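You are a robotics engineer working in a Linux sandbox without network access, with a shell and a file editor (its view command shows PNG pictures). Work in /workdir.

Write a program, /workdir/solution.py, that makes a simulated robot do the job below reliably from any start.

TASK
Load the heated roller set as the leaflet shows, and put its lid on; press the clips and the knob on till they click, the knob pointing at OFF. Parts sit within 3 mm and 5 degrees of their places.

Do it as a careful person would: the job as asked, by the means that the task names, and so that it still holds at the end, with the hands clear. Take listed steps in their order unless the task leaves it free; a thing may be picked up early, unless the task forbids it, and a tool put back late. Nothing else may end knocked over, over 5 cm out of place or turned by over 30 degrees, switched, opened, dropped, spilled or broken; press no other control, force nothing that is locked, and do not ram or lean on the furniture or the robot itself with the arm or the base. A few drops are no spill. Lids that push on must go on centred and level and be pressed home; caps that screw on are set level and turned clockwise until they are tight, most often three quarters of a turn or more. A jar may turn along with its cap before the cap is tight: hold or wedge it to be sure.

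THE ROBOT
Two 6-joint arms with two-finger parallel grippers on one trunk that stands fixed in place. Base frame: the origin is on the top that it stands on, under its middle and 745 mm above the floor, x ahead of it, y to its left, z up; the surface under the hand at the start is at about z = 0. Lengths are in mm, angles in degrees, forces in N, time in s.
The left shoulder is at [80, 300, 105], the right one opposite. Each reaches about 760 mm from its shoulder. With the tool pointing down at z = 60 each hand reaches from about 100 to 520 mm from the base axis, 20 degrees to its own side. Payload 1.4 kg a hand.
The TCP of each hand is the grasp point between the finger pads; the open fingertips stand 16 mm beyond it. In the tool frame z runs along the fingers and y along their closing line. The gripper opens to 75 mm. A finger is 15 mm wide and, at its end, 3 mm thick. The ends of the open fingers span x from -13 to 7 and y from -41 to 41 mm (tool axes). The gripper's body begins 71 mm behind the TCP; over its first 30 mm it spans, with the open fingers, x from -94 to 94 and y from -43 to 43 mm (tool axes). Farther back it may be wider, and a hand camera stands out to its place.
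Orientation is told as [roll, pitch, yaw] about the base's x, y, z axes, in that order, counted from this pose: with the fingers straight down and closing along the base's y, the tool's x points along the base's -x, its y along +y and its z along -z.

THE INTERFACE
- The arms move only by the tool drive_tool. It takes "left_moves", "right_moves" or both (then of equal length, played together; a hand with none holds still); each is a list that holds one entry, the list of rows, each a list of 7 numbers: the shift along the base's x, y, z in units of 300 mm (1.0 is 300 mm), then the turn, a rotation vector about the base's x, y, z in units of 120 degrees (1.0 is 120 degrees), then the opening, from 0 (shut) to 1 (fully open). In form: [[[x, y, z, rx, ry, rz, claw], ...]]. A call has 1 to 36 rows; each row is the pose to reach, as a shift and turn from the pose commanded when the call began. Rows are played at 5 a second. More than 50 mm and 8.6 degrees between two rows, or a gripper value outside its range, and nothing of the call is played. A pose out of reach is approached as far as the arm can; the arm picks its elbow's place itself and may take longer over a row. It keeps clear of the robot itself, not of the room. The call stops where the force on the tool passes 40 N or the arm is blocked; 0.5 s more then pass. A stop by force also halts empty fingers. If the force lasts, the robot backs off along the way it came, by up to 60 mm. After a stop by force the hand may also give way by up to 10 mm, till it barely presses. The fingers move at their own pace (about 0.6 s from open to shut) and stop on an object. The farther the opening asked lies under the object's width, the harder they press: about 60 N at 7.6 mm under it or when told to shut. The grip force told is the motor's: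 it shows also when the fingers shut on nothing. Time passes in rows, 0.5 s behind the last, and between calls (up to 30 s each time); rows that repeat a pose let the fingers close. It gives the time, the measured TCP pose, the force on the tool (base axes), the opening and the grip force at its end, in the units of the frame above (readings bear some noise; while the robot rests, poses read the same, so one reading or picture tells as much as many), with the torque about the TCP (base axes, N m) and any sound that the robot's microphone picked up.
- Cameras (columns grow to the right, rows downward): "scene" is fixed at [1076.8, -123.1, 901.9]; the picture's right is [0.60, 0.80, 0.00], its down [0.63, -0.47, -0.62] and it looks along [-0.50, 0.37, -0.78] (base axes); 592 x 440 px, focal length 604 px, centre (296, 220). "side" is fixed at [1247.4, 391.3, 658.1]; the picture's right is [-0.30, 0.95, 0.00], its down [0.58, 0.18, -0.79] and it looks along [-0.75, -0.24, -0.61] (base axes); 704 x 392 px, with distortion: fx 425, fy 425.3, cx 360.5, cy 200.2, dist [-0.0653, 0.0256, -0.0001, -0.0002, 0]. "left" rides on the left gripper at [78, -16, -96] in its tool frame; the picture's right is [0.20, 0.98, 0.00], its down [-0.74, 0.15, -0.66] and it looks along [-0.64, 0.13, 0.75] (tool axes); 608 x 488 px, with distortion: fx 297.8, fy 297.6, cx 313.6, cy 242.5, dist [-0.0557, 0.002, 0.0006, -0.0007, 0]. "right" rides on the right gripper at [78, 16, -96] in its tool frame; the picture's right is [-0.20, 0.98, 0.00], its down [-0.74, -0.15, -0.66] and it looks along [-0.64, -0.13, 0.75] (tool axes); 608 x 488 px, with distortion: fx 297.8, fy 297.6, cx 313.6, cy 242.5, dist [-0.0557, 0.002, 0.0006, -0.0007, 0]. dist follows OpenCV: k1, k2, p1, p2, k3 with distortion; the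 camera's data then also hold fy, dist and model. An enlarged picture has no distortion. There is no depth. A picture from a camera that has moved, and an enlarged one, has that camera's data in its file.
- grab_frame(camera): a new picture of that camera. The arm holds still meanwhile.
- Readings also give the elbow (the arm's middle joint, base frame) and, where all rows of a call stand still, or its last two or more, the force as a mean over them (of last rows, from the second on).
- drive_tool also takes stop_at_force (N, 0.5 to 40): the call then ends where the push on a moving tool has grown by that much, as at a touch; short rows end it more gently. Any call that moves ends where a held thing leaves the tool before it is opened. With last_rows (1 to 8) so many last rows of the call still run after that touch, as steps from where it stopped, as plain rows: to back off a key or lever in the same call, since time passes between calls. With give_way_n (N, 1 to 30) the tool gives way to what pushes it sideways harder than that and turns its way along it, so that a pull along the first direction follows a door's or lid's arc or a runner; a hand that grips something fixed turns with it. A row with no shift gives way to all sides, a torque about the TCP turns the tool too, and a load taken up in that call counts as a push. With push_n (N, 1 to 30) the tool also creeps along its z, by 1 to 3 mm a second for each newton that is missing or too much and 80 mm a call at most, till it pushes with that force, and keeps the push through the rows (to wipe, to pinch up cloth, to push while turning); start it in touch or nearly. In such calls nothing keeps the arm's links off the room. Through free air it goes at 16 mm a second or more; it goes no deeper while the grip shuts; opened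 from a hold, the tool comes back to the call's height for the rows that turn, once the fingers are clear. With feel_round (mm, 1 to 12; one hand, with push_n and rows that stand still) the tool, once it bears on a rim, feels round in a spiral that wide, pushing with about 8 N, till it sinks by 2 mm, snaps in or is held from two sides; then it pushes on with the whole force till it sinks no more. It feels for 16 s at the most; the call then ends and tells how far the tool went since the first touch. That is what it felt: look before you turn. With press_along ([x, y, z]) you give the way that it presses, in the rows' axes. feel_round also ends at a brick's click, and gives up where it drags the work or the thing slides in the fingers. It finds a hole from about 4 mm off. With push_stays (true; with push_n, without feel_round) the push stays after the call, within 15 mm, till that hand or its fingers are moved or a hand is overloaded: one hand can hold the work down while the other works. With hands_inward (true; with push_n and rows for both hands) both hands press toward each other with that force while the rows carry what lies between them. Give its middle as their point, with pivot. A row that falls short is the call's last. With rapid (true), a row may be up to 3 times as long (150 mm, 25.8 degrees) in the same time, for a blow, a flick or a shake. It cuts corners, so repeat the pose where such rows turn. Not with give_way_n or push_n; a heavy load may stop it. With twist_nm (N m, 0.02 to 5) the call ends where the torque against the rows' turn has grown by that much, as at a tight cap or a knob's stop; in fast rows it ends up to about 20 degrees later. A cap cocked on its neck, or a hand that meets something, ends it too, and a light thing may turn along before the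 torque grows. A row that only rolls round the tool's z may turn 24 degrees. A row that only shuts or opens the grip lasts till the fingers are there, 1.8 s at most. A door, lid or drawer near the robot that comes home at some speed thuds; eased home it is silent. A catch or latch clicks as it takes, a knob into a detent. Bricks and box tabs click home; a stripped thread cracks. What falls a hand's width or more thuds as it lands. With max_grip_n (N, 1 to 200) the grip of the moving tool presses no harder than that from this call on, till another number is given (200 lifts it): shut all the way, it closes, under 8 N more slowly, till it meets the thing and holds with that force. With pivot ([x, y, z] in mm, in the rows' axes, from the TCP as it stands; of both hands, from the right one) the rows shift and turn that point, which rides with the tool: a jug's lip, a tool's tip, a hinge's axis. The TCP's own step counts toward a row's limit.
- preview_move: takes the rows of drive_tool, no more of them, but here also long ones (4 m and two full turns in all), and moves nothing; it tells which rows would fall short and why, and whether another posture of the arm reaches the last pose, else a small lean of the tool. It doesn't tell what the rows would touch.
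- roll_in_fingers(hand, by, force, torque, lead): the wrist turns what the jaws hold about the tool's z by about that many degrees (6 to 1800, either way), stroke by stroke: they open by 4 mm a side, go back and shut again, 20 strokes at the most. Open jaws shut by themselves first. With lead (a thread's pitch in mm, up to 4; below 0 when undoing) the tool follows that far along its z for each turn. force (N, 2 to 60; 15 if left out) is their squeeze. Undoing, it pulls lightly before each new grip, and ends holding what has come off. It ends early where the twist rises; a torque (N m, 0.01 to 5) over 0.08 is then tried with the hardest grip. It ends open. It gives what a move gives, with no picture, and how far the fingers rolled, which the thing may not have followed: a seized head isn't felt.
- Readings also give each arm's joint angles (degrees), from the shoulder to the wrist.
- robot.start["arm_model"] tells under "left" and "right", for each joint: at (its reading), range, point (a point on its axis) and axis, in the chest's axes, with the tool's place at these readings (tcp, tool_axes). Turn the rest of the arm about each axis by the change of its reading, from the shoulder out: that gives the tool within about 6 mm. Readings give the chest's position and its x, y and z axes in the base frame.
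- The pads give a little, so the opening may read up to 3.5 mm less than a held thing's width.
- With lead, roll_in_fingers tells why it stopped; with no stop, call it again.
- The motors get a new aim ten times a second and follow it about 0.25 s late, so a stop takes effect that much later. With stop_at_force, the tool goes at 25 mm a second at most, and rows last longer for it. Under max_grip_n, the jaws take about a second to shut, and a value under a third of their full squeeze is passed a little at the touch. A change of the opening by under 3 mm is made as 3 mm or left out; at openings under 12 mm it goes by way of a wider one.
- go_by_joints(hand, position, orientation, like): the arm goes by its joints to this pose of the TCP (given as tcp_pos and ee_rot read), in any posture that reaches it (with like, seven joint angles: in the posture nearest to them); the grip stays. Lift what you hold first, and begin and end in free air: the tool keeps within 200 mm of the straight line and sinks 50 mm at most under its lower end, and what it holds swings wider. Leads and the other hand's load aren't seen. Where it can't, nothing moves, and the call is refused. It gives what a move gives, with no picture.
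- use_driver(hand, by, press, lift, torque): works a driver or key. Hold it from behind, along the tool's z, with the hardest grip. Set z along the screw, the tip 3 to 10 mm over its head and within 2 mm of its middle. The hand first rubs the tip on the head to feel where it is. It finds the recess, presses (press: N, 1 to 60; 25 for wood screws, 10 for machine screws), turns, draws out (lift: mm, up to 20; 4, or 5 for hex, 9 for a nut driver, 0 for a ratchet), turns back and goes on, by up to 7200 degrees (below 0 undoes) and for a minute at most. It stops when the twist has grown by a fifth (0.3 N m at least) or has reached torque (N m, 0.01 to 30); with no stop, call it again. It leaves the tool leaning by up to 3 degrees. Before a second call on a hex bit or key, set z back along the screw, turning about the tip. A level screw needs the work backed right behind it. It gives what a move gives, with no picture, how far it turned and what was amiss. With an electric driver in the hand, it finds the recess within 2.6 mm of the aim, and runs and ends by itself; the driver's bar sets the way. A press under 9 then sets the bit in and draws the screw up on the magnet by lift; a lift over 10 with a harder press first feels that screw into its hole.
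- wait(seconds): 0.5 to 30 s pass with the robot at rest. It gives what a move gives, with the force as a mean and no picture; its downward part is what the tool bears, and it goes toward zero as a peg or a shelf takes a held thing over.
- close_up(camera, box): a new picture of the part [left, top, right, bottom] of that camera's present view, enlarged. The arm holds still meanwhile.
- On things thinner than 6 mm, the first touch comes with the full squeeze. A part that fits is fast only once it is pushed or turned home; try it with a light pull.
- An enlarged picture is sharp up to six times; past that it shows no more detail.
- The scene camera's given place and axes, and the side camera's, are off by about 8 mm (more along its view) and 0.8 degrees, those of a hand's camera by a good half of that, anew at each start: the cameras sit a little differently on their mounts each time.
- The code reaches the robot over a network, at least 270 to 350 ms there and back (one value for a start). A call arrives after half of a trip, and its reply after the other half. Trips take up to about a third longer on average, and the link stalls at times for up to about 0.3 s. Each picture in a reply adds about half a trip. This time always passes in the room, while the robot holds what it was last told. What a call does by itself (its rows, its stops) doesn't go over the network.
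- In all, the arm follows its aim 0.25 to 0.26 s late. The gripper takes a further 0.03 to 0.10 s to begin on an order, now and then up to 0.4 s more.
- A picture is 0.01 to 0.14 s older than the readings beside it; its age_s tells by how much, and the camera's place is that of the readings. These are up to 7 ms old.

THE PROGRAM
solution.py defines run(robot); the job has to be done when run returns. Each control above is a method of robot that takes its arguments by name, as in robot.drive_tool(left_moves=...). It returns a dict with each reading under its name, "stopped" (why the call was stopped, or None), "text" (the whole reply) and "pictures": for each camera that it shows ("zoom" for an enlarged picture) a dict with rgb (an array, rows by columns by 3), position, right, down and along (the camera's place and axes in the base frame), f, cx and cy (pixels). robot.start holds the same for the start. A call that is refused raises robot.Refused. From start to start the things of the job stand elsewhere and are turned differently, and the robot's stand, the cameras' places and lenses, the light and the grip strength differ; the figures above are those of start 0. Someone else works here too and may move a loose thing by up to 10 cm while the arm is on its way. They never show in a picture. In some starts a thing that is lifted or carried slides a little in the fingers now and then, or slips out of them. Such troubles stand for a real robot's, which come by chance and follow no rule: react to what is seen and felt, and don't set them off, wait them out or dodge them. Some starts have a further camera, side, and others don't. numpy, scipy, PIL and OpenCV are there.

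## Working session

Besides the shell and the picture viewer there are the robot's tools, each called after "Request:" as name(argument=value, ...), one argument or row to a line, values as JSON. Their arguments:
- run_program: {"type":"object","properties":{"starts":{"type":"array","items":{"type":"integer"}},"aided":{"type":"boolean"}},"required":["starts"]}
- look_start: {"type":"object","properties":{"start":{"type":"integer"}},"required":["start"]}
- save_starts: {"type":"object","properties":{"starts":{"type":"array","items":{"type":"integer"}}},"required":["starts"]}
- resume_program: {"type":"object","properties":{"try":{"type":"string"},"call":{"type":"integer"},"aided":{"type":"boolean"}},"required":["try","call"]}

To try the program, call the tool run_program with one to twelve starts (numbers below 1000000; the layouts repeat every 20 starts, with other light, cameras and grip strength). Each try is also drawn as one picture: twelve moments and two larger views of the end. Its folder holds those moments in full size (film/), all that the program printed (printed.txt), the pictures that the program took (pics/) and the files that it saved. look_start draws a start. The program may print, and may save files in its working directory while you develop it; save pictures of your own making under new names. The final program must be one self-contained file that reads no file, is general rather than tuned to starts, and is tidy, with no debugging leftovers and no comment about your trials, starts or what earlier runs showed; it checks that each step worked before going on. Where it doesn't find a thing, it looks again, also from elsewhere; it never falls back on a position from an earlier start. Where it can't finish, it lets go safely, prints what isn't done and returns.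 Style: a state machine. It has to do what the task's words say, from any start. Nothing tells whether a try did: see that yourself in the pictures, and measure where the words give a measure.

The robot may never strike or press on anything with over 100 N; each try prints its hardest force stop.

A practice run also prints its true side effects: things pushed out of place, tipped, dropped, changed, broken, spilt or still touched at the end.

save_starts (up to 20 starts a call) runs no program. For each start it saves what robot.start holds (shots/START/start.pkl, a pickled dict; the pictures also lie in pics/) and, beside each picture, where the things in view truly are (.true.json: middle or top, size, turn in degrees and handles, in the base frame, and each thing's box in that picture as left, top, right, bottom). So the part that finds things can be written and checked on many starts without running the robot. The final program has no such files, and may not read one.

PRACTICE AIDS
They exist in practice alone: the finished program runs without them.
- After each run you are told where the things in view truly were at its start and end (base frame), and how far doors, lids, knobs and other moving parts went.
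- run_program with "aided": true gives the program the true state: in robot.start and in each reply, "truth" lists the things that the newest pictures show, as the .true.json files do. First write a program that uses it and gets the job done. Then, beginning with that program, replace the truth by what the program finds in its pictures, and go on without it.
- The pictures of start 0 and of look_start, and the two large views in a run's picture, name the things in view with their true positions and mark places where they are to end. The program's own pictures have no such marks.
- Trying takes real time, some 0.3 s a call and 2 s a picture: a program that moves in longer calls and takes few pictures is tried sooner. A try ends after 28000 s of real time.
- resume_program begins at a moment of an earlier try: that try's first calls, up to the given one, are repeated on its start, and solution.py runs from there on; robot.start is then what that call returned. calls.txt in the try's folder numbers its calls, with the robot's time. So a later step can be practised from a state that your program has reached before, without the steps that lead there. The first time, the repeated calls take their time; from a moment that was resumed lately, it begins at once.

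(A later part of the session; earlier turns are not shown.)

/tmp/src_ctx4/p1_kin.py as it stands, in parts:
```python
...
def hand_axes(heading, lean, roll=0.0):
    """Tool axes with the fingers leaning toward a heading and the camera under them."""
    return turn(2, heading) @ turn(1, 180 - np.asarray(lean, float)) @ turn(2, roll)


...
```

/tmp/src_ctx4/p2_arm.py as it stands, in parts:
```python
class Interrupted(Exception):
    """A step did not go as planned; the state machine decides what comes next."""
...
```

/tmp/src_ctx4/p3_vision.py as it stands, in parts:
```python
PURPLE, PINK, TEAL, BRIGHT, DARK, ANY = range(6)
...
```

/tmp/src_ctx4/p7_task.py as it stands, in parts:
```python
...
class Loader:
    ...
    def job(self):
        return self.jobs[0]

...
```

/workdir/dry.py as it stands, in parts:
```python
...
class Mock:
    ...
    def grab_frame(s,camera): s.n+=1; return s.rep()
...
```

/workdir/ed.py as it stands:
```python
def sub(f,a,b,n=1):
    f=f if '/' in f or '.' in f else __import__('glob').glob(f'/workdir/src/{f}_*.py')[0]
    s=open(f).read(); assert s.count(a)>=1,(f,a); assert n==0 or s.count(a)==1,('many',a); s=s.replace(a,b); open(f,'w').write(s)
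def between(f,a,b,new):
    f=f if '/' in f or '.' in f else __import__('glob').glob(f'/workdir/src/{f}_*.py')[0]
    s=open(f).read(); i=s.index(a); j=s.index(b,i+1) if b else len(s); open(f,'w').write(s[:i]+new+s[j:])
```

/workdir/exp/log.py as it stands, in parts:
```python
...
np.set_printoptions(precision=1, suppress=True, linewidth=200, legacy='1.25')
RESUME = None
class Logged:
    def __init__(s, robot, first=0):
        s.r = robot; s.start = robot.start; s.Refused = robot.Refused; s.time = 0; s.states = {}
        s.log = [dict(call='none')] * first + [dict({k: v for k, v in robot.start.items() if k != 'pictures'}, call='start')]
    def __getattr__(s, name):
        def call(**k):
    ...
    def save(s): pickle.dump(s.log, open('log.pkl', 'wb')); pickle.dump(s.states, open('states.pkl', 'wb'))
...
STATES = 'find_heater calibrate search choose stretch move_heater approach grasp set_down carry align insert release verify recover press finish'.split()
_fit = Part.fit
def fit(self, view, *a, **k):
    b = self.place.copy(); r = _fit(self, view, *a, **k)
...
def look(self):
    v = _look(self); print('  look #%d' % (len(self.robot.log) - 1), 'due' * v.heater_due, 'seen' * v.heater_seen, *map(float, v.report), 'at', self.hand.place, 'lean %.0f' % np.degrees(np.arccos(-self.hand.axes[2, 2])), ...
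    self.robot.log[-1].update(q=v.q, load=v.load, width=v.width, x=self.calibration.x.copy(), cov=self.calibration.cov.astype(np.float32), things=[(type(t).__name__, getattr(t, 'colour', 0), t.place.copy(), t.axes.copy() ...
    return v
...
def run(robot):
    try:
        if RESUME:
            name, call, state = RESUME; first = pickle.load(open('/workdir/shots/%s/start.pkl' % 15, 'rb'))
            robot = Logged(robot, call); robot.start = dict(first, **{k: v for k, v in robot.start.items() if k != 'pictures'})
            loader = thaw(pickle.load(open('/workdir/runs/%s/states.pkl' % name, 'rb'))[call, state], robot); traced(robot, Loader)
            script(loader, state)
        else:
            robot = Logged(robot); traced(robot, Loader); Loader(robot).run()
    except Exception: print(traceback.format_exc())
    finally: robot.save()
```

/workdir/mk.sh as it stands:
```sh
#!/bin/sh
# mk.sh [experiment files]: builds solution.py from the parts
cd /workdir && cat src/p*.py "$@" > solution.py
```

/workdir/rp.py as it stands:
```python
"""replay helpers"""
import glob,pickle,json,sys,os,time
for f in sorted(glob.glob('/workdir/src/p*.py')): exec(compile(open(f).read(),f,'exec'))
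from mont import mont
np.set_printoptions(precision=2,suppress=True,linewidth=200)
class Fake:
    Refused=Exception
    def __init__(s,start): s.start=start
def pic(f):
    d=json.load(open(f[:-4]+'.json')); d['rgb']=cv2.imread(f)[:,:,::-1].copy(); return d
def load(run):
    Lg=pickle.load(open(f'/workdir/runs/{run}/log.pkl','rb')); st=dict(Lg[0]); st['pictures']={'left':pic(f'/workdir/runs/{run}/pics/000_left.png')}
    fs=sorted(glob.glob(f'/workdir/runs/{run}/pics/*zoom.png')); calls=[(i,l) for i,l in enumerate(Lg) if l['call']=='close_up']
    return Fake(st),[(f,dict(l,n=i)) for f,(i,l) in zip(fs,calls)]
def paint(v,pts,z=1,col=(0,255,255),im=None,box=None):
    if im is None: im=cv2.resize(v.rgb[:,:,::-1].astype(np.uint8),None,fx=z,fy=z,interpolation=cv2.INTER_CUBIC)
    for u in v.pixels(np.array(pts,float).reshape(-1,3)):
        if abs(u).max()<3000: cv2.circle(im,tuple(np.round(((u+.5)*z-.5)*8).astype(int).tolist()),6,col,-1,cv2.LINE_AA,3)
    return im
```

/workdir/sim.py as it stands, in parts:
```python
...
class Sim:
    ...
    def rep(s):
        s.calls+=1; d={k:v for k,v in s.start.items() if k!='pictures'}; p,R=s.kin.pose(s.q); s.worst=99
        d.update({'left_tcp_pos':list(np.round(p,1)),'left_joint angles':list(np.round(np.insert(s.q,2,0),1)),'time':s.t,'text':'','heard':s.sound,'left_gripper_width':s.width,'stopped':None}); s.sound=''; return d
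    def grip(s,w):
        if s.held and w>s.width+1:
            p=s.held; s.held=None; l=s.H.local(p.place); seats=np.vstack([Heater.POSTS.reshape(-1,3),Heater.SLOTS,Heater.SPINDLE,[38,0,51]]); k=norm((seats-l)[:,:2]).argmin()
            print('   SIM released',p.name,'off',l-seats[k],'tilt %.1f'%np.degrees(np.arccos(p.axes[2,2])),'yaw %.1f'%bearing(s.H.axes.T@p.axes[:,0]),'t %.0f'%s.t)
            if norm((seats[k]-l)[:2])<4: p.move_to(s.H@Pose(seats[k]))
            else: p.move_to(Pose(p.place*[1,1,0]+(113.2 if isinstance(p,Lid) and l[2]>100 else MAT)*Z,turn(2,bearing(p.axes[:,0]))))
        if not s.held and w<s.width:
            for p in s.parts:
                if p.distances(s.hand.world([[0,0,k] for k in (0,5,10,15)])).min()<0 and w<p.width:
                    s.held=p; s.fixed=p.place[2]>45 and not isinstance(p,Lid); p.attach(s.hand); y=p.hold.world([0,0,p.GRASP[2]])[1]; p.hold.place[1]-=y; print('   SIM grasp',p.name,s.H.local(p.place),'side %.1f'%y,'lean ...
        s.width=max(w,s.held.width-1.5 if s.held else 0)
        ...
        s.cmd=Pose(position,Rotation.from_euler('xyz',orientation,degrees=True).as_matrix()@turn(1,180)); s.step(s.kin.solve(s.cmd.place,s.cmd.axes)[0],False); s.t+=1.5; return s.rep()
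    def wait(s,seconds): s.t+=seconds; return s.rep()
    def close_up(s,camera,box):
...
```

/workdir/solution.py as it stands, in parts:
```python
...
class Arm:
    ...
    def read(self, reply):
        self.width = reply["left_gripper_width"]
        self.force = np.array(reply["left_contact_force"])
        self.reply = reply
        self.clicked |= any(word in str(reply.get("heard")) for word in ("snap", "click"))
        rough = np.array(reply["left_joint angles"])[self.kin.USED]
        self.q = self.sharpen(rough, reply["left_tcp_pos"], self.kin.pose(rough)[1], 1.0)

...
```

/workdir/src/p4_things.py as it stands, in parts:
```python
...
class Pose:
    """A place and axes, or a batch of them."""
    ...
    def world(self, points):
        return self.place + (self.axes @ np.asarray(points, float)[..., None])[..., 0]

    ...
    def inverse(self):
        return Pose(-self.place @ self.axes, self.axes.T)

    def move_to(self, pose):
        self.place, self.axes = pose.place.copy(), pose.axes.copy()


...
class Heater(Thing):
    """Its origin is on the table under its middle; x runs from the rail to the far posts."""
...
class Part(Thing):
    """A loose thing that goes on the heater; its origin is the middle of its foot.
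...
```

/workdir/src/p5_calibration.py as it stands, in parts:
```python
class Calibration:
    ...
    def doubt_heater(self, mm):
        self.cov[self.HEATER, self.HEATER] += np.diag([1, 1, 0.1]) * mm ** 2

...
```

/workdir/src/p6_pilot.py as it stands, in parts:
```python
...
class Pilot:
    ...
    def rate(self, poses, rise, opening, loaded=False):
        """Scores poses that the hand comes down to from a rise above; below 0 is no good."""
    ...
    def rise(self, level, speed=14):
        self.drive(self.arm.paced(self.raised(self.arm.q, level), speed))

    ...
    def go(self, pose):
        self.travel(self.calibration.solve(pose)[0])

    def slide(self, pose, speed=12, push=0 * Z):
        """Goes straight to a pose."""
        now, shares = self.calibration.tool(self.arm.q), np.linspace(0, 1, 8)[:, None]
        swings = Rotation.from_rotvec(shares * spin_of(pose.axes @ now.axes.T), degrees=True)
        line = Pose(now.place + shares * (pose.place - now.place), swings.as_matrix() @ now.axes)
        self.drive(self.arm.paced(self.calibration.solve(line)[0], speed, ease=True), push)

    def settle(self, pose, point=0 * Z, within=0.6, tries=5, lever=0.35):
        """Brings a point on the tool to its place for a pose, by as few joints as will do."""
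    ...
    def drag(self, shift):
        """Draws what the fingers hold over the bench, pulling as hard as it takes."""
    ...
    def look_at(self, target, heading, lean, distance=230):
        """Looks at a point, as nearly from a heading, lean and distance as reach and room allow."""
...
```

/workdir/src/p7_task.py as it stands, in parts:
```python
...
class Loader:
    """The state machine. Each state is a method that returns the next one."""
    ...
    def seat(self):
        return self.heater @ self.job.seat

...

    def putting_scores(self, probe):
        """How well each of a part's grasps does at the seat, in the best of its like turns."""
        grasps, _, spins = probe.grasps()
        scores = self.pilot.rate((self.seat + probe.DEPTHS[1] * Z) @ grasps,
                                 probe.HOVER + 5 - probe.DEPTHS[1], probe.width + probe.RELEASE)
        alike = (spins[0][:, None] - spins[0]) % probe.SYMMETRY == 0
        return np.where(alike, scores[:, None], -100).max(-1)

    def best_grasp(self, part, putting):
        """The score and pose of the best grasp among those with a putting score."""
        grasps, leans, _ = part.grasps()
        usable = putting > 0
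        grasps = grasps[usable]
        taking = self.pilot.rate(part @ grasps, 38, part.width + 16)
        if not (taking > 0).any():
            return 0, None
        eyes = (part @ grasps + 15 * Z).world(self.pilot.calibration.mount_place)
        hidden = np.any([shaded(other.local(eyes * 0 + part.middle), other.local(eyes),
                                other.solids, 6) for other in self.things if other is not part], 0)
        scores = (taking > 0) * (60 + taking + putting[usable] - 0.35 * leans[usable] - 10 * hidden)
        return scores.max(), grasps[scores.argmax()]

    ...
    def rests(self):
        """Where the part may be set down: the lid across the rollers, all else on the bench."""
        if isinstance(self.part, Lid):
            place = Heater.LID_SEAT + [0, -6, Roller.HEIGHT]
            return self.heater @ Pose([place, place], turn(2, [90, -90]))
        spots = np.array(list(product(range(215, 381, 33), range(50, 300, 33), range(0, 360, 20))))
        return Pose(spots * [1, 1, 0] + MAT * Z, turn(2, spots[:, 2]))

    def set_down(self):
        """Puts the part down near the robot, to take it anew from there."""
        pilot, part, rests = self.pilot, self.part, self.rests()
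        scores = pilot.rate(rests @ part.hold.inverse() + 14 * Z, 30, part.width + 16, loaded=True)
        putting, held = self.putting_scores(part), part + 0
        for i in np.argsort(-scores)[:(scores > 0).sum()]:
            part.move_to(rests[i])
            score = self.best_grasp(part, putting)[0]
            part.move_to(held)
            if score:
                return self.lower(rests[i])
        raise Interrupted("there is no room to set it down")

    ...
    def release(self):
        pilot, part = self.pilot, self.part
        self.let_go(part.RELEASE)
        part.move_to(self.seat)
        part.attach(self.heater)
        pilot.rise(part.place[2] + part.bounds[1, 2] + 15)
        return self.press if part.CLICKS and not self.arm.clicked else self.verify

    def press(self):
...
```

```bash
cd /workdir && kill -- -$(cat /tmp/bash_jobs.1000/4fcd4dcc1a31/pid); rm -f /tmp/dry/*.png; python3 - <<'E'
from ed import *
between('p7','    def putting_scores(self','    def best_grasp','''    def putting_scores(self, part):
        """How well each of a part's grasps does at the seat, in the best of its like turns."""
        grasps, _, spins = part.grasps()
        before = part + 0
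        part.move_to(self.seat)
        scores = self.pilot.rate((self.seat + part.DEPTHS[1] * Z) @ grasps,
                                 part.HOVER + 5 - part.DEPTHS[1], part.width + 16
                                 if isinstance(part, Lid) else part.width + part.RELEASE)
        part.move_to(before)
        alike = (spins[0][:, None] - spins[0]) % part.SYMMETRY == 0
        return np.where(alike, scores[:, None], -100).max(-1)

''')
sub('p7','''        part.move_to(self.seat)
        scores = self.pilot.rate((self.seat + part.DEPTHS[1] * Z) @ grasps,
                                 part.HOVER + 5 - part.DEPTHS[1], part.width + 16
                                 if isinstance(part, Lid) else part.width + part.RELEASE)
''','''        part.move_to(self.seat + -200 * Z)
        scores = self.pilot.rate((self.seat + part.DEPTHS[1] * Z) @ grasps,
                                 part.HOVER + 5 - part.DEPTHS[1], part.width + part.RELEASE)
''')
sub('p7','''        pilot, part, rests = self.pilot, self.part, self.rests()
''','''        pilot, part, rests = self.pilot, self.part, self.rests()
        self.job.failures += 0.5
''')
E
time SKIP=17 timeout 100 python3 sim.py 15 exp/log.py > /tmp/o.txt; sed -n 28,70p /tmp/o.txt
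```

```text
[39 73s] grasp
   SIM grasp lid [315.  39.   9.] side 0.7 lean 82 heading -9
[41 77s] carry
[41 77s] set_down
   SIM released lid off [-0.6 -5.7 59.5] tilt 0.9 yaw 90.2 t 88
  look #49   7.0 0.0 0.0 at [445.5 152.3 262.2] lean 40 heading -19
[49 96s] choose
[49 96s] approach
  look #51   0.0 0.0 0.0 at [542.1 136.7 264.5] lean 52 heading -60
  look #53   0.0 0.0 0.0 at [546.9 137.4 207.8] lean 52 heading -60
[53 104s] grasp
   SIM grasp lid [ 37.4  -5.7 113.2] side 0.1 lean 52 heading -60
[56 109s] carry
  look #58   0.0 0.0 0.0 at [495.2 111.2 239.3] lean 52 heading 31
    fit lid [496.4 111.3 145.3] 0.91 1.13 moved [ 0.1  0.  -0. ]
    fit lid [496.4 111.3 145.3] 0.91 1.13 moved [ 0.1  0.  -0. ]
[58 114s] align
  look #60   0.0 0.0 0.0 at [548.9 143.2 224.4] lean 52 heading 30
    fit lid [549.8 143.5 130.4] 0.96 1.13 moved [ 0.1 -0.   0. ]
    fit lid [549.7 143.5 130.4] 0.96 1.15 moved [ 0. -0.  0.]
  look #63   0.0 0.0 0.0 at [547.4 142.6 161. ] lean 52 heading 30
    fit lid [547.7 143.1  67. ] 0.91 1.13 moved [ 0.  0. -0.]
    fit lid [547.7 143.1  67. ] 0.91 1.15 moved [-0.  0. -0.]
[64 125s] insert
inserted [ 1.7 -0.4 -0. ] -1.0
[66 129s] release
   SIM released lid off [ 1.6 -0.1 -0.4] tilt 0.4 yaw -179.9 t 131
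[69 134s] verify
  look #70   0.0 0.0 0.0 at [549.6 140.8 183.7] lean 52 heading 30
    fit lid [547.9 141.6  51.8] 0.97 1.18 moved [-0.4 -0.7  0.6]
seated lid 0.97 1.18 [-0.4 -0.7  0.6] [-0.3  0.1  0.2]
[70 134s] finish
sim time 138 pics 22 calls 71 cpu 18bash: kill: (-6144) - No such process

real	0m18.309s
user	0m18.295s
sys	0m0.152s
```

```bash
cd /workdir && ps aux | grep -c "sim.py"; python3 - <<'E'
from ed import *
sub('exp/log.py','RESUME = None\n','''RESUME = None
import builtins
def print(*a, flush=True):
    with open('trace.txt', 'a') as f: builtins.print(*a, file=f)
    if 'Sim' in globals(): builtins.print(*a, flush=True)
''')
sub('exp/log.py',"    except Exception: print(traceback.format_exc())\n    finally: robot.save()","    except Exception: print(traceback.format_exc()); builtins.print(traceback.format_exc()[-300:])\n    finally: robot.save(); builtins.print('t', robot.time, 'troubles', TROUBLES)")
sub('exp/log.py',"_fit = Part.fit\n","""TROUBLES = []
_count = Loader.count
def count(self, trouble):
    TROUBLES.append('%s: %s' % (self.job.name[:7], str(trouble)[:30])); return _count(self, trouble)
Loader.count = count
_fit = Part.fit
""")
E
cat > exp/e10.py <<'E'

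_init = Loader.__init__
def init(self, robot):
    _init(self, robot); del self.jobs[:16]; self.MAX_FAILURES = 3
Loader.__init__ = init
def move_heater(self):
    pilot = self.pilot
    pose = self.heater @ Pose(Heater.POSTS[PINK, 0] + 36 * Z, hand_axes(0, 26))
    self.arm.opening = 30
    pilot.go(pose + 36 * Z); pilot.look(); pilot.slide(pose); pilot.settle(pose, within=1.2, tries=2); pilot.grip(0)
    start = self.hand.place
    pilot.drag(-self.pull * self.heater.axes[:, 0])
    pilot.calibration.x[pilot.calibration.HEATER][:2] += (self.hand.place - start)[:2]
    pilot.calibration.doubt_heater(4); pilot.grip(30); pilot.rise(135)
    if not pilot.look_at(self.heater.world([0, 0, 50]), -25, 15).heater_seen: raise Interrupted("the heater is not where it was")
    return self.choose
Loader.move_heater = move_heater
_rests = Loader.rests
def rests(self):
    r = _rests(self)
    return r + -17 * Z if isinstance(self.part, Lid) else r
Loader.rests = rests
_lower = Loader.lower
def lower(self, rest):
    R = self.pilot.robot
    R.grab_frame(camera='scene'); self.pilot.look()
    self.pilot.go(rest @ self.part.hold.inverse() + 20 * Z)
    R.grab_frame(camera='scene'); self.pilot.look()
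    return _lower(self, rest)
Loader.lower = lower
E
sed -i 's/(113.2 if isinstance(p,Lid) and l\[2\]>100 else MAT)/((113.2 if l[2]>104 else 96) if isinstance(p,Lid) and l[2]>80 else MAT)/' sim.py
python3 - <<'E'
from ed import *
sub('/workdir/sim.py',"    def wait(s,seconds)","    def grab_frame(s,camera): return s.rep()\n    def wait(s,seconds)")
E
time SKIP=17 timeout 100 python3 sim.py 16 exp/log.py > /tmp/o.txt; tail -5 /tmp/o.txt; timeout 100 python3 sim.py 15 exp/log.py exp/e10.py > /tmp/o.txt; sed -n 10,50p /tmp/o.txt
```

```text
1
    fit lid [545.8 142.5  51.6] 1.00 1.27 moved [ 0.  -0.2  0.4]
seated lid 1.0 1.27 [ 0.  -0.2  0.4] [-0.2  0.1  0. ]
[69 133s] finish
t 137.04999999999998 troubles []
sim time 137 pics 22 calls 70 cpu 16
[16 27s] search
  look #18 due seen 265.0 0.94 0.6 at [456.7 289.5 143.8] lean 10 heading -56
  look #20 due seen 260.0 0.96 0.4 at [577.6 305.8 130.4] lean 30 heading -40
[20 35s] choose
[20 35s] approach
  look #22  seen 27.0 1.0 0.5 at [424.5 285.1  67.9] lean 12 heading 61
  look #24   14.0 0.0 0.0 at [423.8 284.5  30.2] lean 12 heading 58
[24 44s] grasp
   SIM grasp knob [-125.  145.    9.] side -0.2 lean 12 heading 58
[26 48s] carry
  look #28 due seen 72.0 0.99 0.7 at [434.9 207.1 110.7] lean 12 heading 99
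    fit knob [434.8 209.4  89.6] 1.00 0.67 moved [ 0.1  0.6 -0.7]
    fit knob [434.8 209.5  89.5] 1.00 0.67 moved [ 0.1  0.7 -0.8]
[29 52s] align
  look #31  seen 66.0 0.98 0.1 at [432.9 211.3  95.1] lean 12 heading 98
    fit knob [432.8 213.5  73.8] 1.00 0.67 moved [-0.   0.1 -0. ]
    fit knob [432.7 213.6  73.8] 1.00 0.67 moved [-0.   0.1 -0.1]
[34 60s] insert
inserted [-0.  -0.2  2.3] 2.0
pushed 12 [-0.6  0.1  0.7] [ 0.3 -0.3  0.4] False
SOUND 38 snap
pushed 22 [-0.6  0.1  0.7] [ 0.3 -0.3  0.4] True
[39 69s] release
   SIM released knob off [ 0.1 -0.1  1.1] tilt 0.8 yaw 0.5 t 69
[41 72s] verify
  look #42  seen 60.0 1.0 0.1 at [433.9 210.5 100. ] lean 11 heading 98
    fit knob [432.  213.2  51.8] 1.00 0.83 moved [ 0.1 -0.1  0.4]
seated knob 1.0 0.83 [ 0.1 -0.1  0.4] [ 0.7  0.2 -0.3]
[43 72s] choose
[43 72s] stretch
stretch 42 82 0 1 3 -12.991314040347921 [ 8.7 75.2 25.8 -2.8 89.1 -0.7]
[43 72s] move_heater
  look #45 due seen 210.0 0.95 0.2 at [510.2 141.1 121.8] lean 26 heading -0
   SIM touch heater [550. 142.   0.] -5.8 call 46
   SIM touch heater [550. 142.   0.] -4.7 call 47
   SIM touch heater [550. 142.   0.] -5.3 call 48
  look #56 due seen 278.0 0.77 6.4 at [503.1 147.  155.1] lean 23 heading -26
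[56 101s] choose
[56 101s] stretch
stretch 0 82 0 1 3 -8.452223643796394 [ 8.7 75.2 25.9 -2.9 89.1 -0.7]
[56 101s] approach
real	0m16.075s
user	0m16.128s
sys	0m0.136s
```

```bash
cd /workdir && ./mk.sh exp/log.py exp/e10.py && python3 -c "import ast;ast.parse(open('solution.py').read())"
```

```text
(no output)
```

Request:
run_program(
  starts=[20,21,22,23,24,25,26,27],
  aided=true,
)

```text
start 20: the program ran to its end; ended at 248 s after 89 calls; force stops 0; side effects: hr knob is still touched; picture: runs/024_start20/film.png
truly, at the start (base frame, mm): roller heater middle [552.0, 121.0, 53.0], turned -179.0 degrees; large roller middle [345.0, 258.0, 40.0], turned -179.0 degrees; large roller middle [280.0, 191.0, 40.0], turned -179.0 degrees; large roller middle [215.0, 124.0, 40.0], turned -179.0 degrees; roller lid middle [827.0, 166.0, 57.0], turned -89.0 degrees; large roller middle [348.0, 60.0, 40.0], turned -179.0 degrees; medium roller middle [279.0, 257.0, 40.0], turned -179.0 degrees; medium roller middle [214.0, 190.0, 40.0], turned -179.0 degrees; medium roller middle [347.0, 126.0, 40.0], turned -179.0 degrees; medium roller middle [282.0, 59.0, 40.0], turned -179.0 degrees; small roller middle [213.0, 256.0, 40.0], turned -179.0 degrees; small roller middle [346.0, 192.0, 40.0], turned -179.0 degrees; small roller middle [281.0, 125.0, 40.0], turned -179.0 degrees; small roller middle [217.0, 58.0, 40.0], turned -179.0 degrees; roller clip middle [670.0, 268.0, 27.0], turned -174.0 degrees; roller clip middle [610.0, 267.0, 27.0], turned 173.0 degrees
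truly, at the end (base frame, mm): roller heater middle [552.0, 121.0, 53.0], turned -179.0 degrees; large roller middle [345.0, 258.0, 40.0], turned -179.0 degrees; large roller middle [280.0, 191.0, 40.0], turned -179.0 degrees; large roller middle [215.0, 124.0, 40.0], turned -179.0 degrees; roller lid middle [827.0, 166.0, 57.0], turned -89.0 degrees; large roller middle [348.0, 60.0, 40.0], turned -179.0 degrees; medium roller middle [279.0, 257.0, 40.0], turned -179.0 degrees; medium roller middle [214.0, 190.0, 40.0], turned -179.0 degrees; medium roller middle [347.0, 126.0, 40.0], turned -179.0 degrees; medium roller middle [282.0, 59.0, 40.0], turned -179.0 degrees; small roller middle [213.0, 256.0, 40.0], turned -179.0 degrees; small roller middle [346.0, 192.0, 40.0], turned -179.0 degrees; small roller middle [281.0, 125.0, 40.0], turned -179.0 degrees; small roller middle [217.0, 58.0, 40.0], turned -179.0 degrees; roller clip middle [670.0, 268.0, 27.0], turned -174.0 degrees; roller clip middle [610.0, 267.0, 27.0], turned 173.0 degrees
t 247.5 troubles ['knob: things are not where they were', 'knob: none was found', 'knob: it did not go on']

start 21: the program ran to its end; ended at 309 s after 112 calls; force stops 0; side effects: none; picture: runs/024_start21/film.png
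truly, at the start (base frame, mm): roller heater middle [553.0, 137.0, 53.0], turned 180.0 degrees; large roller middle [349.0, 278.0, 40.0], turned 180.0 degrees; large roller middle [283.0, 213.0, 40.0], turned 180.0 degrees; large roller middle [216.0, 147.0, 40.0], turned 180.0 degrees; roller lid middle [829.0, 175.0, 57.0], turned -90.0 degrees; large roller middle [348.0, 80.0, 40.0], turned 180.0 degrees; medium roller middle [283.0, 279.0, 40.0], turned 180.0 degrees; medium roller middle [217.0, 213.0, 40.0], turned 180.0 degrees; medium roller middle [348.0, 146.0, 40.0], turned 180.0 degrees; medium roller middle [282.0, 81.0, 40.0], turned 180.0 degrees; small roller middle [217.0, 279.0, 40.0], turned 180.0 degrees; small roller middle [349.0, 212.0, 40.0], turned 180.0 degrees; small roller middle [282.0, 147.0, 40.0], turned 180.0 degrees; small roller middle [216.0, 81.0, 40.0], turned 180.0 degrees; roller clip middle [674.0, 281.0, 27.0], turned -175.0 degrees; roller clip middle [614.0, 281.0, 27.0], turned 172.0 degrees
truly, at the end (base frame, mm): roller heater middle [553.0, 137.0, 53.0], turned 180.0 degrees; large roller middle [349.0, 278.0, 40.0], turned 180.0 degrees; large roller middle [283.0, 213.0, 40.0], turned 180.0 degrees; large roller middle [216.0, 147.0, 40.0], turned 180.0 degrees; roller lid middle [829.0, 175.0, 57.0], turned -90.0 degrees; large roller middle [348.0, 80.0, 40.0], turned 180.0 degrees; medium roller middle [283.0, 279.0, 40.0], turned 180.0 degrees; medium roller middle [217.0, 213.0, 40.0], turned 180.0 degrees; medium roller middle [348.0, 146.0, 40.0], turned 180.0 degrees; medium roller middle [282.0, 81.0, 40.0], turned 180.0 degrees; small roller middle [217.0, 279.0, 40.0], turned 180.0 degrees;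 small roller middle [349.0, 212.0, 40.0], turned 180.0 degrees; small roller middle [282.0, 147.0, 40.0], turned 180.0 degrees; small roller middle [216.0, 81.0, 40.0], turned 180.0 degrees; roller clip middle [674.0, 281.0, 27.0], turned -175.0 degrees; roller clip middle [614.0, 281.0, 27.0], turned 172.0 degrees
t 307.9 troubles ['lid: none was found', 'lid: none was found', 'lid: none was found']

start 22: the program ran to its end; ended at 237 s after 101 calls; force stops 0; side effects: hr lid is still touched; picture: runs/024_start22/film.png
truly, at the start (base frame, mm): roller heater middle [548.0, 119.0, 53.0], turned 180.0 degrees; large roller middle [343.0, 260.0, 40.0], turned 180.0 degrees; large roller middle [277.0, 194.0, 40.0], turned 180.0 degrees; large roller middle [211.0, 129.0, 40.0], turned 180.0 degrees; roller lid middle [823.0, 159.0, 57.0], turned -90.0 degrees; large roller middle [343.0, 62.0, 40.0], turned 180.0 degrees; medium roller middle [277.0, 260.0, 40.0], turned 180.0 degrees; medium roller middle [211.0, 195.0, 40.0], turned 180.0 degrees; medium roller middle [343.0, 128.0, 40.0], turned 180.0 degrees; medium roller middle [277.0, 62.0, 40.0], turned 180.0 degrees; small roller middle [211.0, 261.0, 40.0], turned 180.0 degrees; small roller middle [343.0, 194.0, 40.0], turned 180.0 degrees; small roller middle [277.0, 128.0, 40.0], turned 180.0 degrees; small roller middle [211.0, 63.0, 40.0], turned 180.0 degrees; roller clip middle [668.0, 264.0, 27.0], turned -175.0 degrees; roller clip middle [608.0, 264.0, 27.0], turned 172.0 degrees
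truly, at the end (base frame, mm): roller heater middle [515.0, 120.0, 53.0], turned 178.0 degrees; large roller middle [343.0, 260.0, 40.0], turned 180.0 degrees; large roller middle [277.0, 194.0, 40.0], turned 180.0 degrees; large roller middle [211.0, 129.0, 40.0], turned 180.0 degrees; roller lid middle [792.0, 166.0, 150.0], turned -90.0 degrees; large roller middle [341.0, 62.0, 40.0], turned 180.0 degrees; medium roller middle [277.0, 260.0, 40.0], turned 180.0 degrees; medium roller middle [211.0, 195.0, 40.0], turned 180.0 degrees; medium roller middle [343.0, 128.0, 40.0], turned 180.0 degrees; medium roller middle [277.0, 62.0, 40.0], turned 180.0 degrees; small roller middle [211.0, 261.0, 40.0], turned 180.0 degrees; small roller middle [343.0, 194.0, 40.0], turned 180.0 degrees; small roller middle [277.0, 128.0, 40.0], turned 180.0 degrees; small roller middle [211.0, 63.0, 40.0], turned 180.0 degrees; roller clip middle [668.0, 264.0, 27.0], turned -175.0 degrees; roller clip middle [608.0, 264.0, 27.0], turned 172.0 degrees
t 236.5 troubles ['lid: there is no room to set it dow', 'lid: there is no room to set it dow']

start 23: the program ran to its end; ended at 150 s after 74 calls; force stops 0; side effects: hr knob is still touched; picture: runs/024_start23/film.png
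truly, at the start (base frame, mm): roller heater middle [549.0, 124.0, 53.0], turned -179.0 degrees; large roller middle [342.0, 260.0, 40.0], turned -179.0 degrees; large roller middle [277.0, 193.0, 40.0], turned -179.0 degrees; large roller middle [212.0, 126.0, 40.0], turned -179.0 degrees; roller lid middle [823.0, 168.0, 57.0], turned -89.0 degrees; large roller middle [345.0, 62.0, 40.0], turned -179.0 degrees; medium roller middle [276.0, 259.0, 40.0], turned -179.0 degrees; medium roller middle [211.0, 192.0, 40.0], turned -179.0 degrees; medium roller middle [344.0, 128.0, 40.0], turned -179.0 degrees; medium roller middle [279.0, 61.0, 40.0], turned -179.0 degrees; small roller middle [210.0, 258.0, 40.0], turned -179.0 degrees; small roller middle [343.0, 194.0, 40.0], turned -179.0 degrees; small roller middle [278.0, 127.0, 40.0], turned -179.0 degrees; small roller middle [213.0, 60.0, 40.0], turned -179.0 degrees; roller clip middle [666.0, 271.0, 27.0], turned -174.0 degrees; roller clip middle [606.0, 270.0, 27.0], turned 173.0 degrees
truly, at the end (base frame, mm): roller heater middle [549.0, 124.0, 53.0], turned -179.0 degrees; large roller middle [342.0, 260.0, 40.0], turned -179.0 degrees; large roller middle [277.0, 193.0, 40.0], turned -179.0 degrees; large roller middle [212.0, 126.0, 40.0], turned -179.0 degrees; roller lid middle [823.0, 168.0, 57.0], turned -89.0 degrees; large roller middle [345.0, 62.0, 40.0], turned -179.0 degrees; medium roller middle [276.0, 259.0, 40.0], turned -179.0 degrees; medium roller middle [211.0, 192.0, 40.0], turned -179.0 degrees; medium roller middle [344.0, 128.0, 40.0], turned -179.0 degrees; medium roller middle [279.0, 61.0, 40.0], turned -179.0 degrees; small roller middle [210.0, 258.0, 40.0],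 turned -179.0 degrees; small roller middle [343.0, 194.0, 40.0], turned -179.0 degrees; small roller middle [278.0, 127.0, 40.0], turned -179.0 degrees; small roller middle [213.0, 60.0, 40.0], turned -179.0 degrees; roller clip middle [666.0, 271.0, 27.0], turned -174.0 degrees; roller clip middle [606.0, 270.0, 27.0], turned 173.0 degrees
t 150.0 troubles ['knob: it did not go on', 'knob: it did not go on', 'knob: it did not go on']

start 24: the program ran to its end; ended at 331 s after 138 calls; force stops 0; side effects: none; picture: runs/024_start24/film.png
truly, at the start (base frame, mm): roller heater middle [553.0, 117.0, 53.0], turned -178.0 degrees; large roller middle [343.0, 249.0, 40.0], turned -178.0 degrees; large roller middle [280.0, 180.0, 40.0], turned -178.0 degrees; large roller middle [216.0, 112.0, 40.0], turned -178.0 degrees; roller lid middle [827.0, 167.0, 57.0], turned -88.0 degrees; large roller middle [351.0, 51.0, 40.0], turned -178.0 degrees; medium roller middle [277.0, 246.0, 40.0], turned -178.0 degrees; medium roller middle [214.0, 178.0, 40.0], turned -178.0 degrees; medium roller middle [348.0, 117.0, 40.0], turned -178.0 degrees; medium roller middle [285.0, 48.0, 40.0], turned -178.0 degrees; small roller middle [211.0, 244.0, 40.0], turned -178.0 degrees; small roller middle [346.0, 183.0, 40.0], turned -178.0 degrees; small roller middle [282.0, 114.0, 40.0], turned -178.0 degrees; small roller middle [219.0, 46.0, 40.0], turned -178.0 degrees; roller clip middle [668.0, 266.0, 27.0], turned -173.0 degrees; roller clip middle [608.0, 264.0, 27.0], turned 174.0 degrees
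truly, at the end (base frame, mm): roller heater middle [553.0, 117.0, 53.0], turned -178.0 degrees; large roller middle [343.0, 249.0, 40.0], turned -178.0 degrees; large roller middle [280.0, 180.0, 40.0], turned -178.0 degrees; large roller middle [216.0, 112.0, 40.0], turned -178.0 degrees; roller lid middle [827.0, 167.0, 57.0], turned -88.0 degrees; large roller middle [351.0, 51.0, 40.0], turned -178.0 degrees; medium roller middle [277.0, 246.0, 40.0], turned -178.0 degrees; medium roller middle [214.0, 178.0, 40.0], turned -178.0 degrees; medium roller middle [348.0, 117.0, 40.0], turned -178.0 degrees; medium roller middle [285.0, 48.0, 40.0], turned -178.0 degrees; small roller middle [211.0, 244.0, 40.0], turned -178.0 degrees; small roller middle [346.0, 183.0, 40.0], turned -178.0 degrees; small roller middle [282.0, 114.0, 40.0], turned -178.0 degrees; small roller middle [219.0, 46.0, 40.0], turned -178.0 degrees; roller clip middle [668.0, 266.0, 27.0], turned -173.0 degrees; roller clip middle [608.0, 264.0, 27.0], turned 174.0 degrees
t 330.8 troubles ['knob: it did not go on', 'knob: it did not go on', 'lid: none was found', 'lid: none was found', 'lid: none was found']

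start 25: the program ran to its end; ended at 254 s after 114 calls; force stops 0; side effects: hr lid is still touched; picture: runs/024_start25/film.png
truly, at the start (base frame, mm): roller heater middle [544.0, 125.0, 53.0], turned 179.0 degrees; large roller middle [341.0, 268.0, 40.0], turned 179.0 degrees; large roller middle [274.0, 203.0, 40.0], turned 179.0 degrees; large roller middle [208.0, 138.0, 40.0], turned 179.0 degrees; roller lid middle [820.0, 162.0, 57.0], turned -91.0 degrees; large roller middle [339.0, 70.0, 40.0], turned 179.0 degrees; medium roller middle [275.0, 269.0, 40.0], turned 179.0 degrees; medium roller middle [208.0, 204.0, 40.0], turned 179.0 degrees; medium roller middle [339.0, 136.0, 40.0], turned 179.0 degrees; medium roller middle [273.0, 71.0, 40.0], turned 179.0 degrees; small roller middle [209.0, 270.0, 40.0], turned 179.0 degrees; small roller middle [340.0, 202.0, 40.0], turned 179.0 degrees; small roller middle [274.0, 137.0, 40.0], turned 179.0 degrees; small roller middle [207.0, 72.0, 40.0], turned 179.0 degrees; roller clip middle [666.0, 269.0, 27.0], turned -176.0 degrees; roller clip middle [606.0, 269.0, 27.0], turned 171.0 degrees
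truly, at the end (base frame, mm): roller heater middle [516.0, 127.0, 53.0], turned 180.0 degrees; large roller middle [341.0, 268.0, 40.0], turned 179.0 degrees; large roller middle [274.0, 203.0, 40.0], turned 179.0 degrees; large roller middle [208.0, 138.0, 40.0], turned 179.0 degrees; roller lid middle [782.0, 173.0, 154.0], turned -90.0 degrees; large roller middle [339.0, 70.0, 40.0], turned 179.0 degrees; medium roller middle [275.0, 269.0, 40.0], turned 179.0 degrees; medium roller middle [208.0, 204.0, 40.0], turned 179.0 degrees; medium roller middle [339.0, 136.0, 40.0], turned 179.0 degrees; medium roller middle [273.0, 71.0, 40.0], turned 179.0 degrees; small roller middle [209.0, 270.0, 40.0], turned 179.0 degrees; small roller middle [340.0, 202.0, 40.0], turned 179.0 degrees; small roller middle [274.0, 137.0, 40.0], turned 179.0 degrees; small roller middle [207.0, 72.0, 40.0], turned 179.0 degrees; roller clip middle [666.0, 269.0, 27.0], turned -176.0 degrees; roller clip middle [606.0, 269.0, 27.0], turned 171.0 degrees
t 253.6 troubles ['knob: it did not go on', 'lid: there is no room to set it dow', 'lid: there is no room to set it dow']

start 26: the program ran to its end; ended at 142 s after 71 calls; force stops 0; side effects: hr lid is still touched; picture: runs/024_start26/film.png
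truly, at the start (base frame, mm): roller heater middle [546.0, 123.0, 53.0], turned 178.0 degrees; large roller middle [346.0, 269.0, 40.0], turned 178.0 degrees; large roller middle [278.0, 206.0, 40.0], turned 178.0 degrees; large roller middle [210.0, 142.0, 40.0], turned 178.0 degrees; roller lid middle [822.0, 154.0, 57.0], turned -92.0 degrees; large roller middle [339.0, 72.0, 40.0], turned 178.0 degrees; medium roller middle [280.0, 272.0, 40.0], turned 178.0 degrees; medium roller middle [212.0, 208.0, 40.0], turned 178.0 degrees; medium roller middle [341.0, 137.0, 40.0], turned 178.0 degrees; medium roller middle [273.0, 74.0, 40.0], turned 178.0 degrees; small roller middle [214.0, 274.0, 40.0], turned 178.0 degrees; small roller middle [344.0, 203.0, 40.0], turned 178.0 degrees; small roller middle [276.0, 140.0, 40.0], turned 178.0 degrees; small roller middle [207.0, 76.0, 40.0], turned 178.0 degrees; roller clip middle [671.0, 264.0, 27.0], turned -177.0 degrees; roller clip middle [611.0, 266.0, 27.0], turned 170.0 degrees
truly, at the end (base frame, mm): roller heater middle [511.0, 127.0, 53.0], turned 179.0 degrees; large roller middle [346.0, 269.0, 40.0], turned 178.0 degrees; large roller middle [278.0, 206.0, 40.0], turned 178.0 degrees; large roller middle [210.0, 142.0, 40.0], turned 178.0 degrees; roller lid middle [792.0, 164.0, 134.0], turned -92.0 degrees; large roller middle [338.0, 71.0, 40.0], turned 178.0 degrees; medium roller middle [280.0, 272.0, 40.0], turned 178.0 degrees; medium roller middle [212.0, 208.0, 40.0], turned 178.0 degrees; medium roller middle [341.0, 137.0, 40.0], turned 178.0 degrees; medium roller middle [273.0, 74.0, 40.0], turned 178.0 degrees; small roller middle [214.0, 274.0, 40.0], turned 178.0 degrees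; small roller middle [344.0, 203.0, 40.0], turned 178.0 degrees; small roller middle [276.0, 140.0, 40.0], turned 178.0 degrees; small roller middle [207.0, 76.0, 40.0], turned 178.0 degrees; roller clip middle [671.0, 264.0, 27.0], turned -177.0 degrees; roller clip middle [611.0, 266.0, 27.0], turned 170.0 degrees
t 141.7 troubles ['lid: there is no room to set it dow', 'lid: there is no room to set it dow']

start 27: the program ran to its end; ended at 291 s after 111 calls; force stops 0; side effects: none; picture: runs/024_start27/film.png
truly, at the start (base frame, mm): roller heater middle [551.0, 112.0, 53.0], turned 180.0 degrees; large roller middle [347.0, 253.0, 40.0], turned 180.0 degrees; large roller middle [280.0, 187.0, 40.0], turned 180.0 degrees; large roller middle [214.0, 121.0, 40.0], turned 180.0 degrees; roller lid middle [826.0, 151.0, 57.0], turned -90.0 degrees; large roller middle [346.0, 55.0, 40.0], turned 180.0 degrees; medium roller middle [281.0, 253.0, 40.0], turned 180.0 degrees; medium roller middle [214.0, 187.0, 40.0], turned 180.0 degrees; medium roller middle [346.0, 121.0, 40.0], turned 180.0 degrees; medium roller middle [280.0, 55.0, 40.0], turned 180.0 degrees; small roller middle [215.0, 253.0, 40.0], turned 180.0 degrees; small roller middle [346.0, 187.0, 40.0], turned 180.0 degrees; small roller middle [280.0, 121.0, 40.0], turned 180.0 degrees; small roller middle [214.0, 55.0, 40.0], turned 180.0 degrees; roller clip middle [672.0, 257.0, 27.0], turned -175.0 degrees; roller clip middle [612.0, 257.0, 27.0], turned 172.0 degrees
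truly, at the end (base frame, mm): roller heater middle [551.0, 112.0, 53.0], turned 180.0 degrees; large roller middle [347.0, 253.0, 40.0], turned 180.0 degrees; large roller middle [280.0, 187.0, 40.0], turned 180.0 degrees; large roller middle [214.0, 121.0, 40.0], turned 180.0 degrees; roller lid middle [826.0, 151.0, 57.0], turned -90.0 degrees; large roller middle [346.0, 55.0, 40.0], turned 180.0 degrees; medium roller middle [281.0, 253.0, 40.0], turned 180.0 degrees; medium roller middle [214.0, 187.0, 40.0], turned 180.0 degrees; medium roller middle [346.0, 121.0, 40.0], turned 180.0 degrees; medium roller middle [280.0, 55.0, 40.0], turned 180.0 degrees; small roller middle [215.0, 253.0, 40.0], turned 180.0 degrees; small roller middle [346.0, 187.0, 40.0], turned 180.0 degrees; small roller middle [280.0, 121.0, 40.0], turned 180.0 degrees; small roller middle [214.0, 55.0, 40.0], turned 180.0 degrees; roller clip middle [672.0, 257.0, 27.0], turned -175.0 degrees; roller clip middle [612.0, 257.0, 27.0], turned 172.0 degrees
t 290.0 troubles ['lid: none was found', 'lid: none was found', 'lid: none was found']
```

```bash
cd /workdir; for s in 23 26; do echo == $s; grep -v "^  look" runs/024_start$s/trace.txt | cut -c1-130 | tail -n +3 | head -60; done
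```

```text
== 23
[16 26s] search
[32 80s] choose
[32 80s] approach
[36 89s] grasp
[39 95s] carry
    fit knob [427.5 192.4  90. ] 1.00 0.70 moved [-1.  -0.2 -0.2]
    fit knob [427.4 192.5  90.1] 1.00 0.70 moved [-1.1 -0.  -0.2]
[42 99s] align
    fit knob [426.9 190.5  71.6] 0.92 0.70 moved [-0.   0.1 -0. ]
    fit knob [426.9 190.5  71.6] 0.92 0.70 moved [-0.   0.1  0. ]
[48 108s] insert
inserted [-0.8 -0.3 12.8] 2.0
knob: it did not go on
[50 112s] recover
[51 115s] carry
    fit knob [428.4 191.9  89.4] 1.00 0.70 moved [-0.   0.1  0. ]
    fit knob [428.4 191.9  89.5] 1.00 0.70 moved [-0.1  0.2  0.1]
[54 118s] align
    fit knob [429.6 189.1  71.9] 0.97 0.70 moved [-0.1  0.1  0.1]
    fit knob [429.6 189.1  71.9] 0.97 0.70 moved [-0.1  0.1  0.1]
[58 124s] insert
inserted [-1.6  0.8 12.2] 2.0
knob: it did not go on
[60 128s] recover
[61 130s] carry
    fit knob [428.1 194.4  88.8] 1.00 0.70 moved [-0.  0.  0.]
    fit knob [428.1 194.4  88.8] 1.00 0.70 moved [-0.   0.1  0. ]
[64 133s] align
    fit knob [429.  189.1  71.2] 0.95 0.70 moved [-0.   0.   0.1]
    fit knob [429.  189.1  71.2] 0.95 0.70 moved [-0.   0.1  0.1]
[72 146s] insert
inserted [-0.9 -0.8 13.3] 2.0
knob: it did not go on
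== 26
[16 27s] search
[20 38s] choose
[20 38s] approach
[24 49s] grasp
[29 59s] carry
    fit knob [430.5 199.4  88.9] 1.00 0.69 moved [ 0.3 -2.1  1. ]
    fit knob [430.5 199.5  88.9] 1.00 0.69 moved [ 0.3 -2.   1. ]
[32 63s] align
    fit knob [430.1 198.2  73.2] 0.92 0.69 moved [-0.  -0.   0.1]
    fit knob [430.1 198.3  73.2] 0.92 0.69 moved [-0.   0.1  0.1]
[37 71s] insert
inserted [-1.  -1.3  4.3] 2.0
pushed 12 [-1.1  0.1 11.2] [-1.  -1.5  1.7] False
SOUND 41 snap
pushed 22 [ 1.  -0.3 20.5] [-1.5 -2.7  1. ] True
[42 81s] release
[44 84s] verify
    fit knob [430.  196.5  53.8] 0.89 1.00 moved [-0.6  0.7  2.4]
seated knob 0.89 1.0 [-0.6  0.6  2.4] [1.1 0.1 1.9]
[46 84s] choose
[46 84s] stretch
stretch 36 84 -8 1 3 -18.730859182112543 [10.4 77.3 23.7 -5.2 90.3  7.7]
[46 84s] move_heater
[63 121s] choose
[63 121s] stretch
stretch 0 84 -8 1 3 -14.715893014332416 [10.5 77.3 23.7 -5.2 90.2  7.7]
[63 121s] approach
    fit lid [819.8 148.6   9. ] 0.00 0.48 moved [0. 0. 0.]
[67 131s] grasp
[70 138s] carry
[70 138s] set_down
lid: there is no room to set it down
[70 138s] recover
[71 142s] carry
[71 142s] set_down
lid: there is no room to set it down
```

```bash
cd /workdir && sed -n '/36 89s/,/51 115s/p' runs/024_start23/trace.txt | cut -c1-130; python3 rv.py 3 486 024_start23:41,44,56,66 024_start26:31,34; for s in 20 21 22 24 25 27; do echo == $s; grep -E "inserted|pushed|seated|SOUND|stretch |fit lid" runs/024_start$s/trace.txt | cut -c1-130; done
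```

```text
[36 89s] grasp
[39 95s] carry
  look #41 due seen 193.0 0.94 0.9 at [427.5 194.4 109. ] lean 12 heading -70
    fit knob [427.5 192.4  90. ] 1.00 0.70 moved [-1.  -0.2 -0.2]
    fit knob [427.4 192.5  90.1] 1.00 0.70 moved [-1.1 -0.  -0.2]
[42 99s] align
  look #44 due seen 167.0 0.92 4.6 at [427.2 192.6  90.6] lean 12 heading -73
    fit knob [426.9 190.5  71.6] 0.92 0.70 moved [-0.   0.1 -0. ]
    fit knob [426.9 190.5  71.6] 0.92 0.70 moved [-0.   0.1  0. ]
[48 108s] insert
inserted [-0.8 -0.3 12.8] 2.0
knob: it did not go on
[50 112s] recover
[51 115s] carry
== 20
inserted [-0.1 -0.1 13.5] 2.0
== 21
inserted [0.  1.  4.2] 2.0
pushed 12 [ 0.5 -1.1 12.6] [-0.2 -0.2  2.6] False
pushed 22 [-4.7  0.8 18.6] [-0.1  0.1  2.8] False
SOUND 55 snap
pushed 31 [ 0.3 -0.7 26.7] [-1.7  0.1 -3.3] True
seated knob 0.87 1.0 [-0.6  1.2  2.5] [1.  0.1 2. ]
== 22
inserted [-0.6  1.4  3.8] 2.0
pushed 12 [ 0.8  0.  13.2] [-1.4 -0.7  2.2] False
pushed 22 [-3.1  1.7 18.2] [-1.3 -0.4  2.4] False
SOUND 55 snap
pushed 31 [ 0.1 -0.2 27. ] [-2.5  0.2 -3.5] True
seated knob 0.87 1.0 [-0.8  1.1  2.8] [1.  0.1 1.8]
stretch 36 84 -8 -3 1 -31.155186576372394 [ 9.3 77.8 23.2 -5.4 87.7  4.8]
stretch 0 84 -8 -3 1 -26.986736665167548 [ 9.3 77.7 23.3 -5.4 87.7  4.9]
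    fit lid [824.4 164.7   9. ] 0.00 0.52 moved [0. 0. 0.]
== 24
inserted [ 0.6 -1.5 12.7] 2.0
inserted [-0.1  0.7 13. ] 2.0
inserted [0.2 2.2 3.9] 2.0
pushed 12 [-3.1  0.6 10.2] [-0.1  2.1  1.6] False
pushed 22 [ 3.2 -0.6 20.7] [-1.   1.3 -0.5] False
SOUND 81 snap
pushed 31 [-0.6  0.2 24.7] [-2.4  1.2 -3.5] True
seated knob 0.89 1.0 [-0.8  1.   2.3] [1.2 0.1 0.8]
== 25
inserted [-0.1 -0.3 12.6] 2.0
inserted [-0.1  1.4  3.2] 2.0
pushed 12 [ 2.1 -0.3 13.2] [-0.2  0.5  1.7] False
pushed 22 [ 1.8 -0.3 21.1] [-0.7  1.3  1. ] False
SOUND 68 snap
pushed 31 [ 2.4 -1.4 27.8] [-2.2  1.6 -4. ] True
seated knob 0.91 1.0 [-0.7  1.   2.5] [1.  0.2 1.7]
stretch 30 84 -8 -1 1 -24.54648803030108 [ 9.1 76.1 26.4 -6.8 88.8 12.4]
stretch 0 84 0 -1 1 -21.752351202277808 [ 9.7 76.3 25.8 -6.4 89.4  4.5]
    fit lid [834.3 165.5   9. ] 0.50 0.85 moved [0. 0. 0.]
    fit lid [831.5 166.2   9. ] 0.49 0.85 moved [0. 0. 0.]
    fit lid [822.1 166.1   9. ] 0.00 0.53 moved [0. 0. 0.]
== 27
inserted [-1.6 -0.2  3.9] 2.0
pushed 12 [-0.3  0.6 12.7] [-1.8 -1.4  1.8] False
pushed 22 [-4.2  1.  17.8] [-2.6 -2.   1.2] False
SOUND 54 snap
pushed 31 [ 3.2 -0.7 26. ] [-3.9 -1.1 -4.5] True
seated knob 0.89 1.0 [-0.9  1.4  2.8] [1.1 0.4 0.7]
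```

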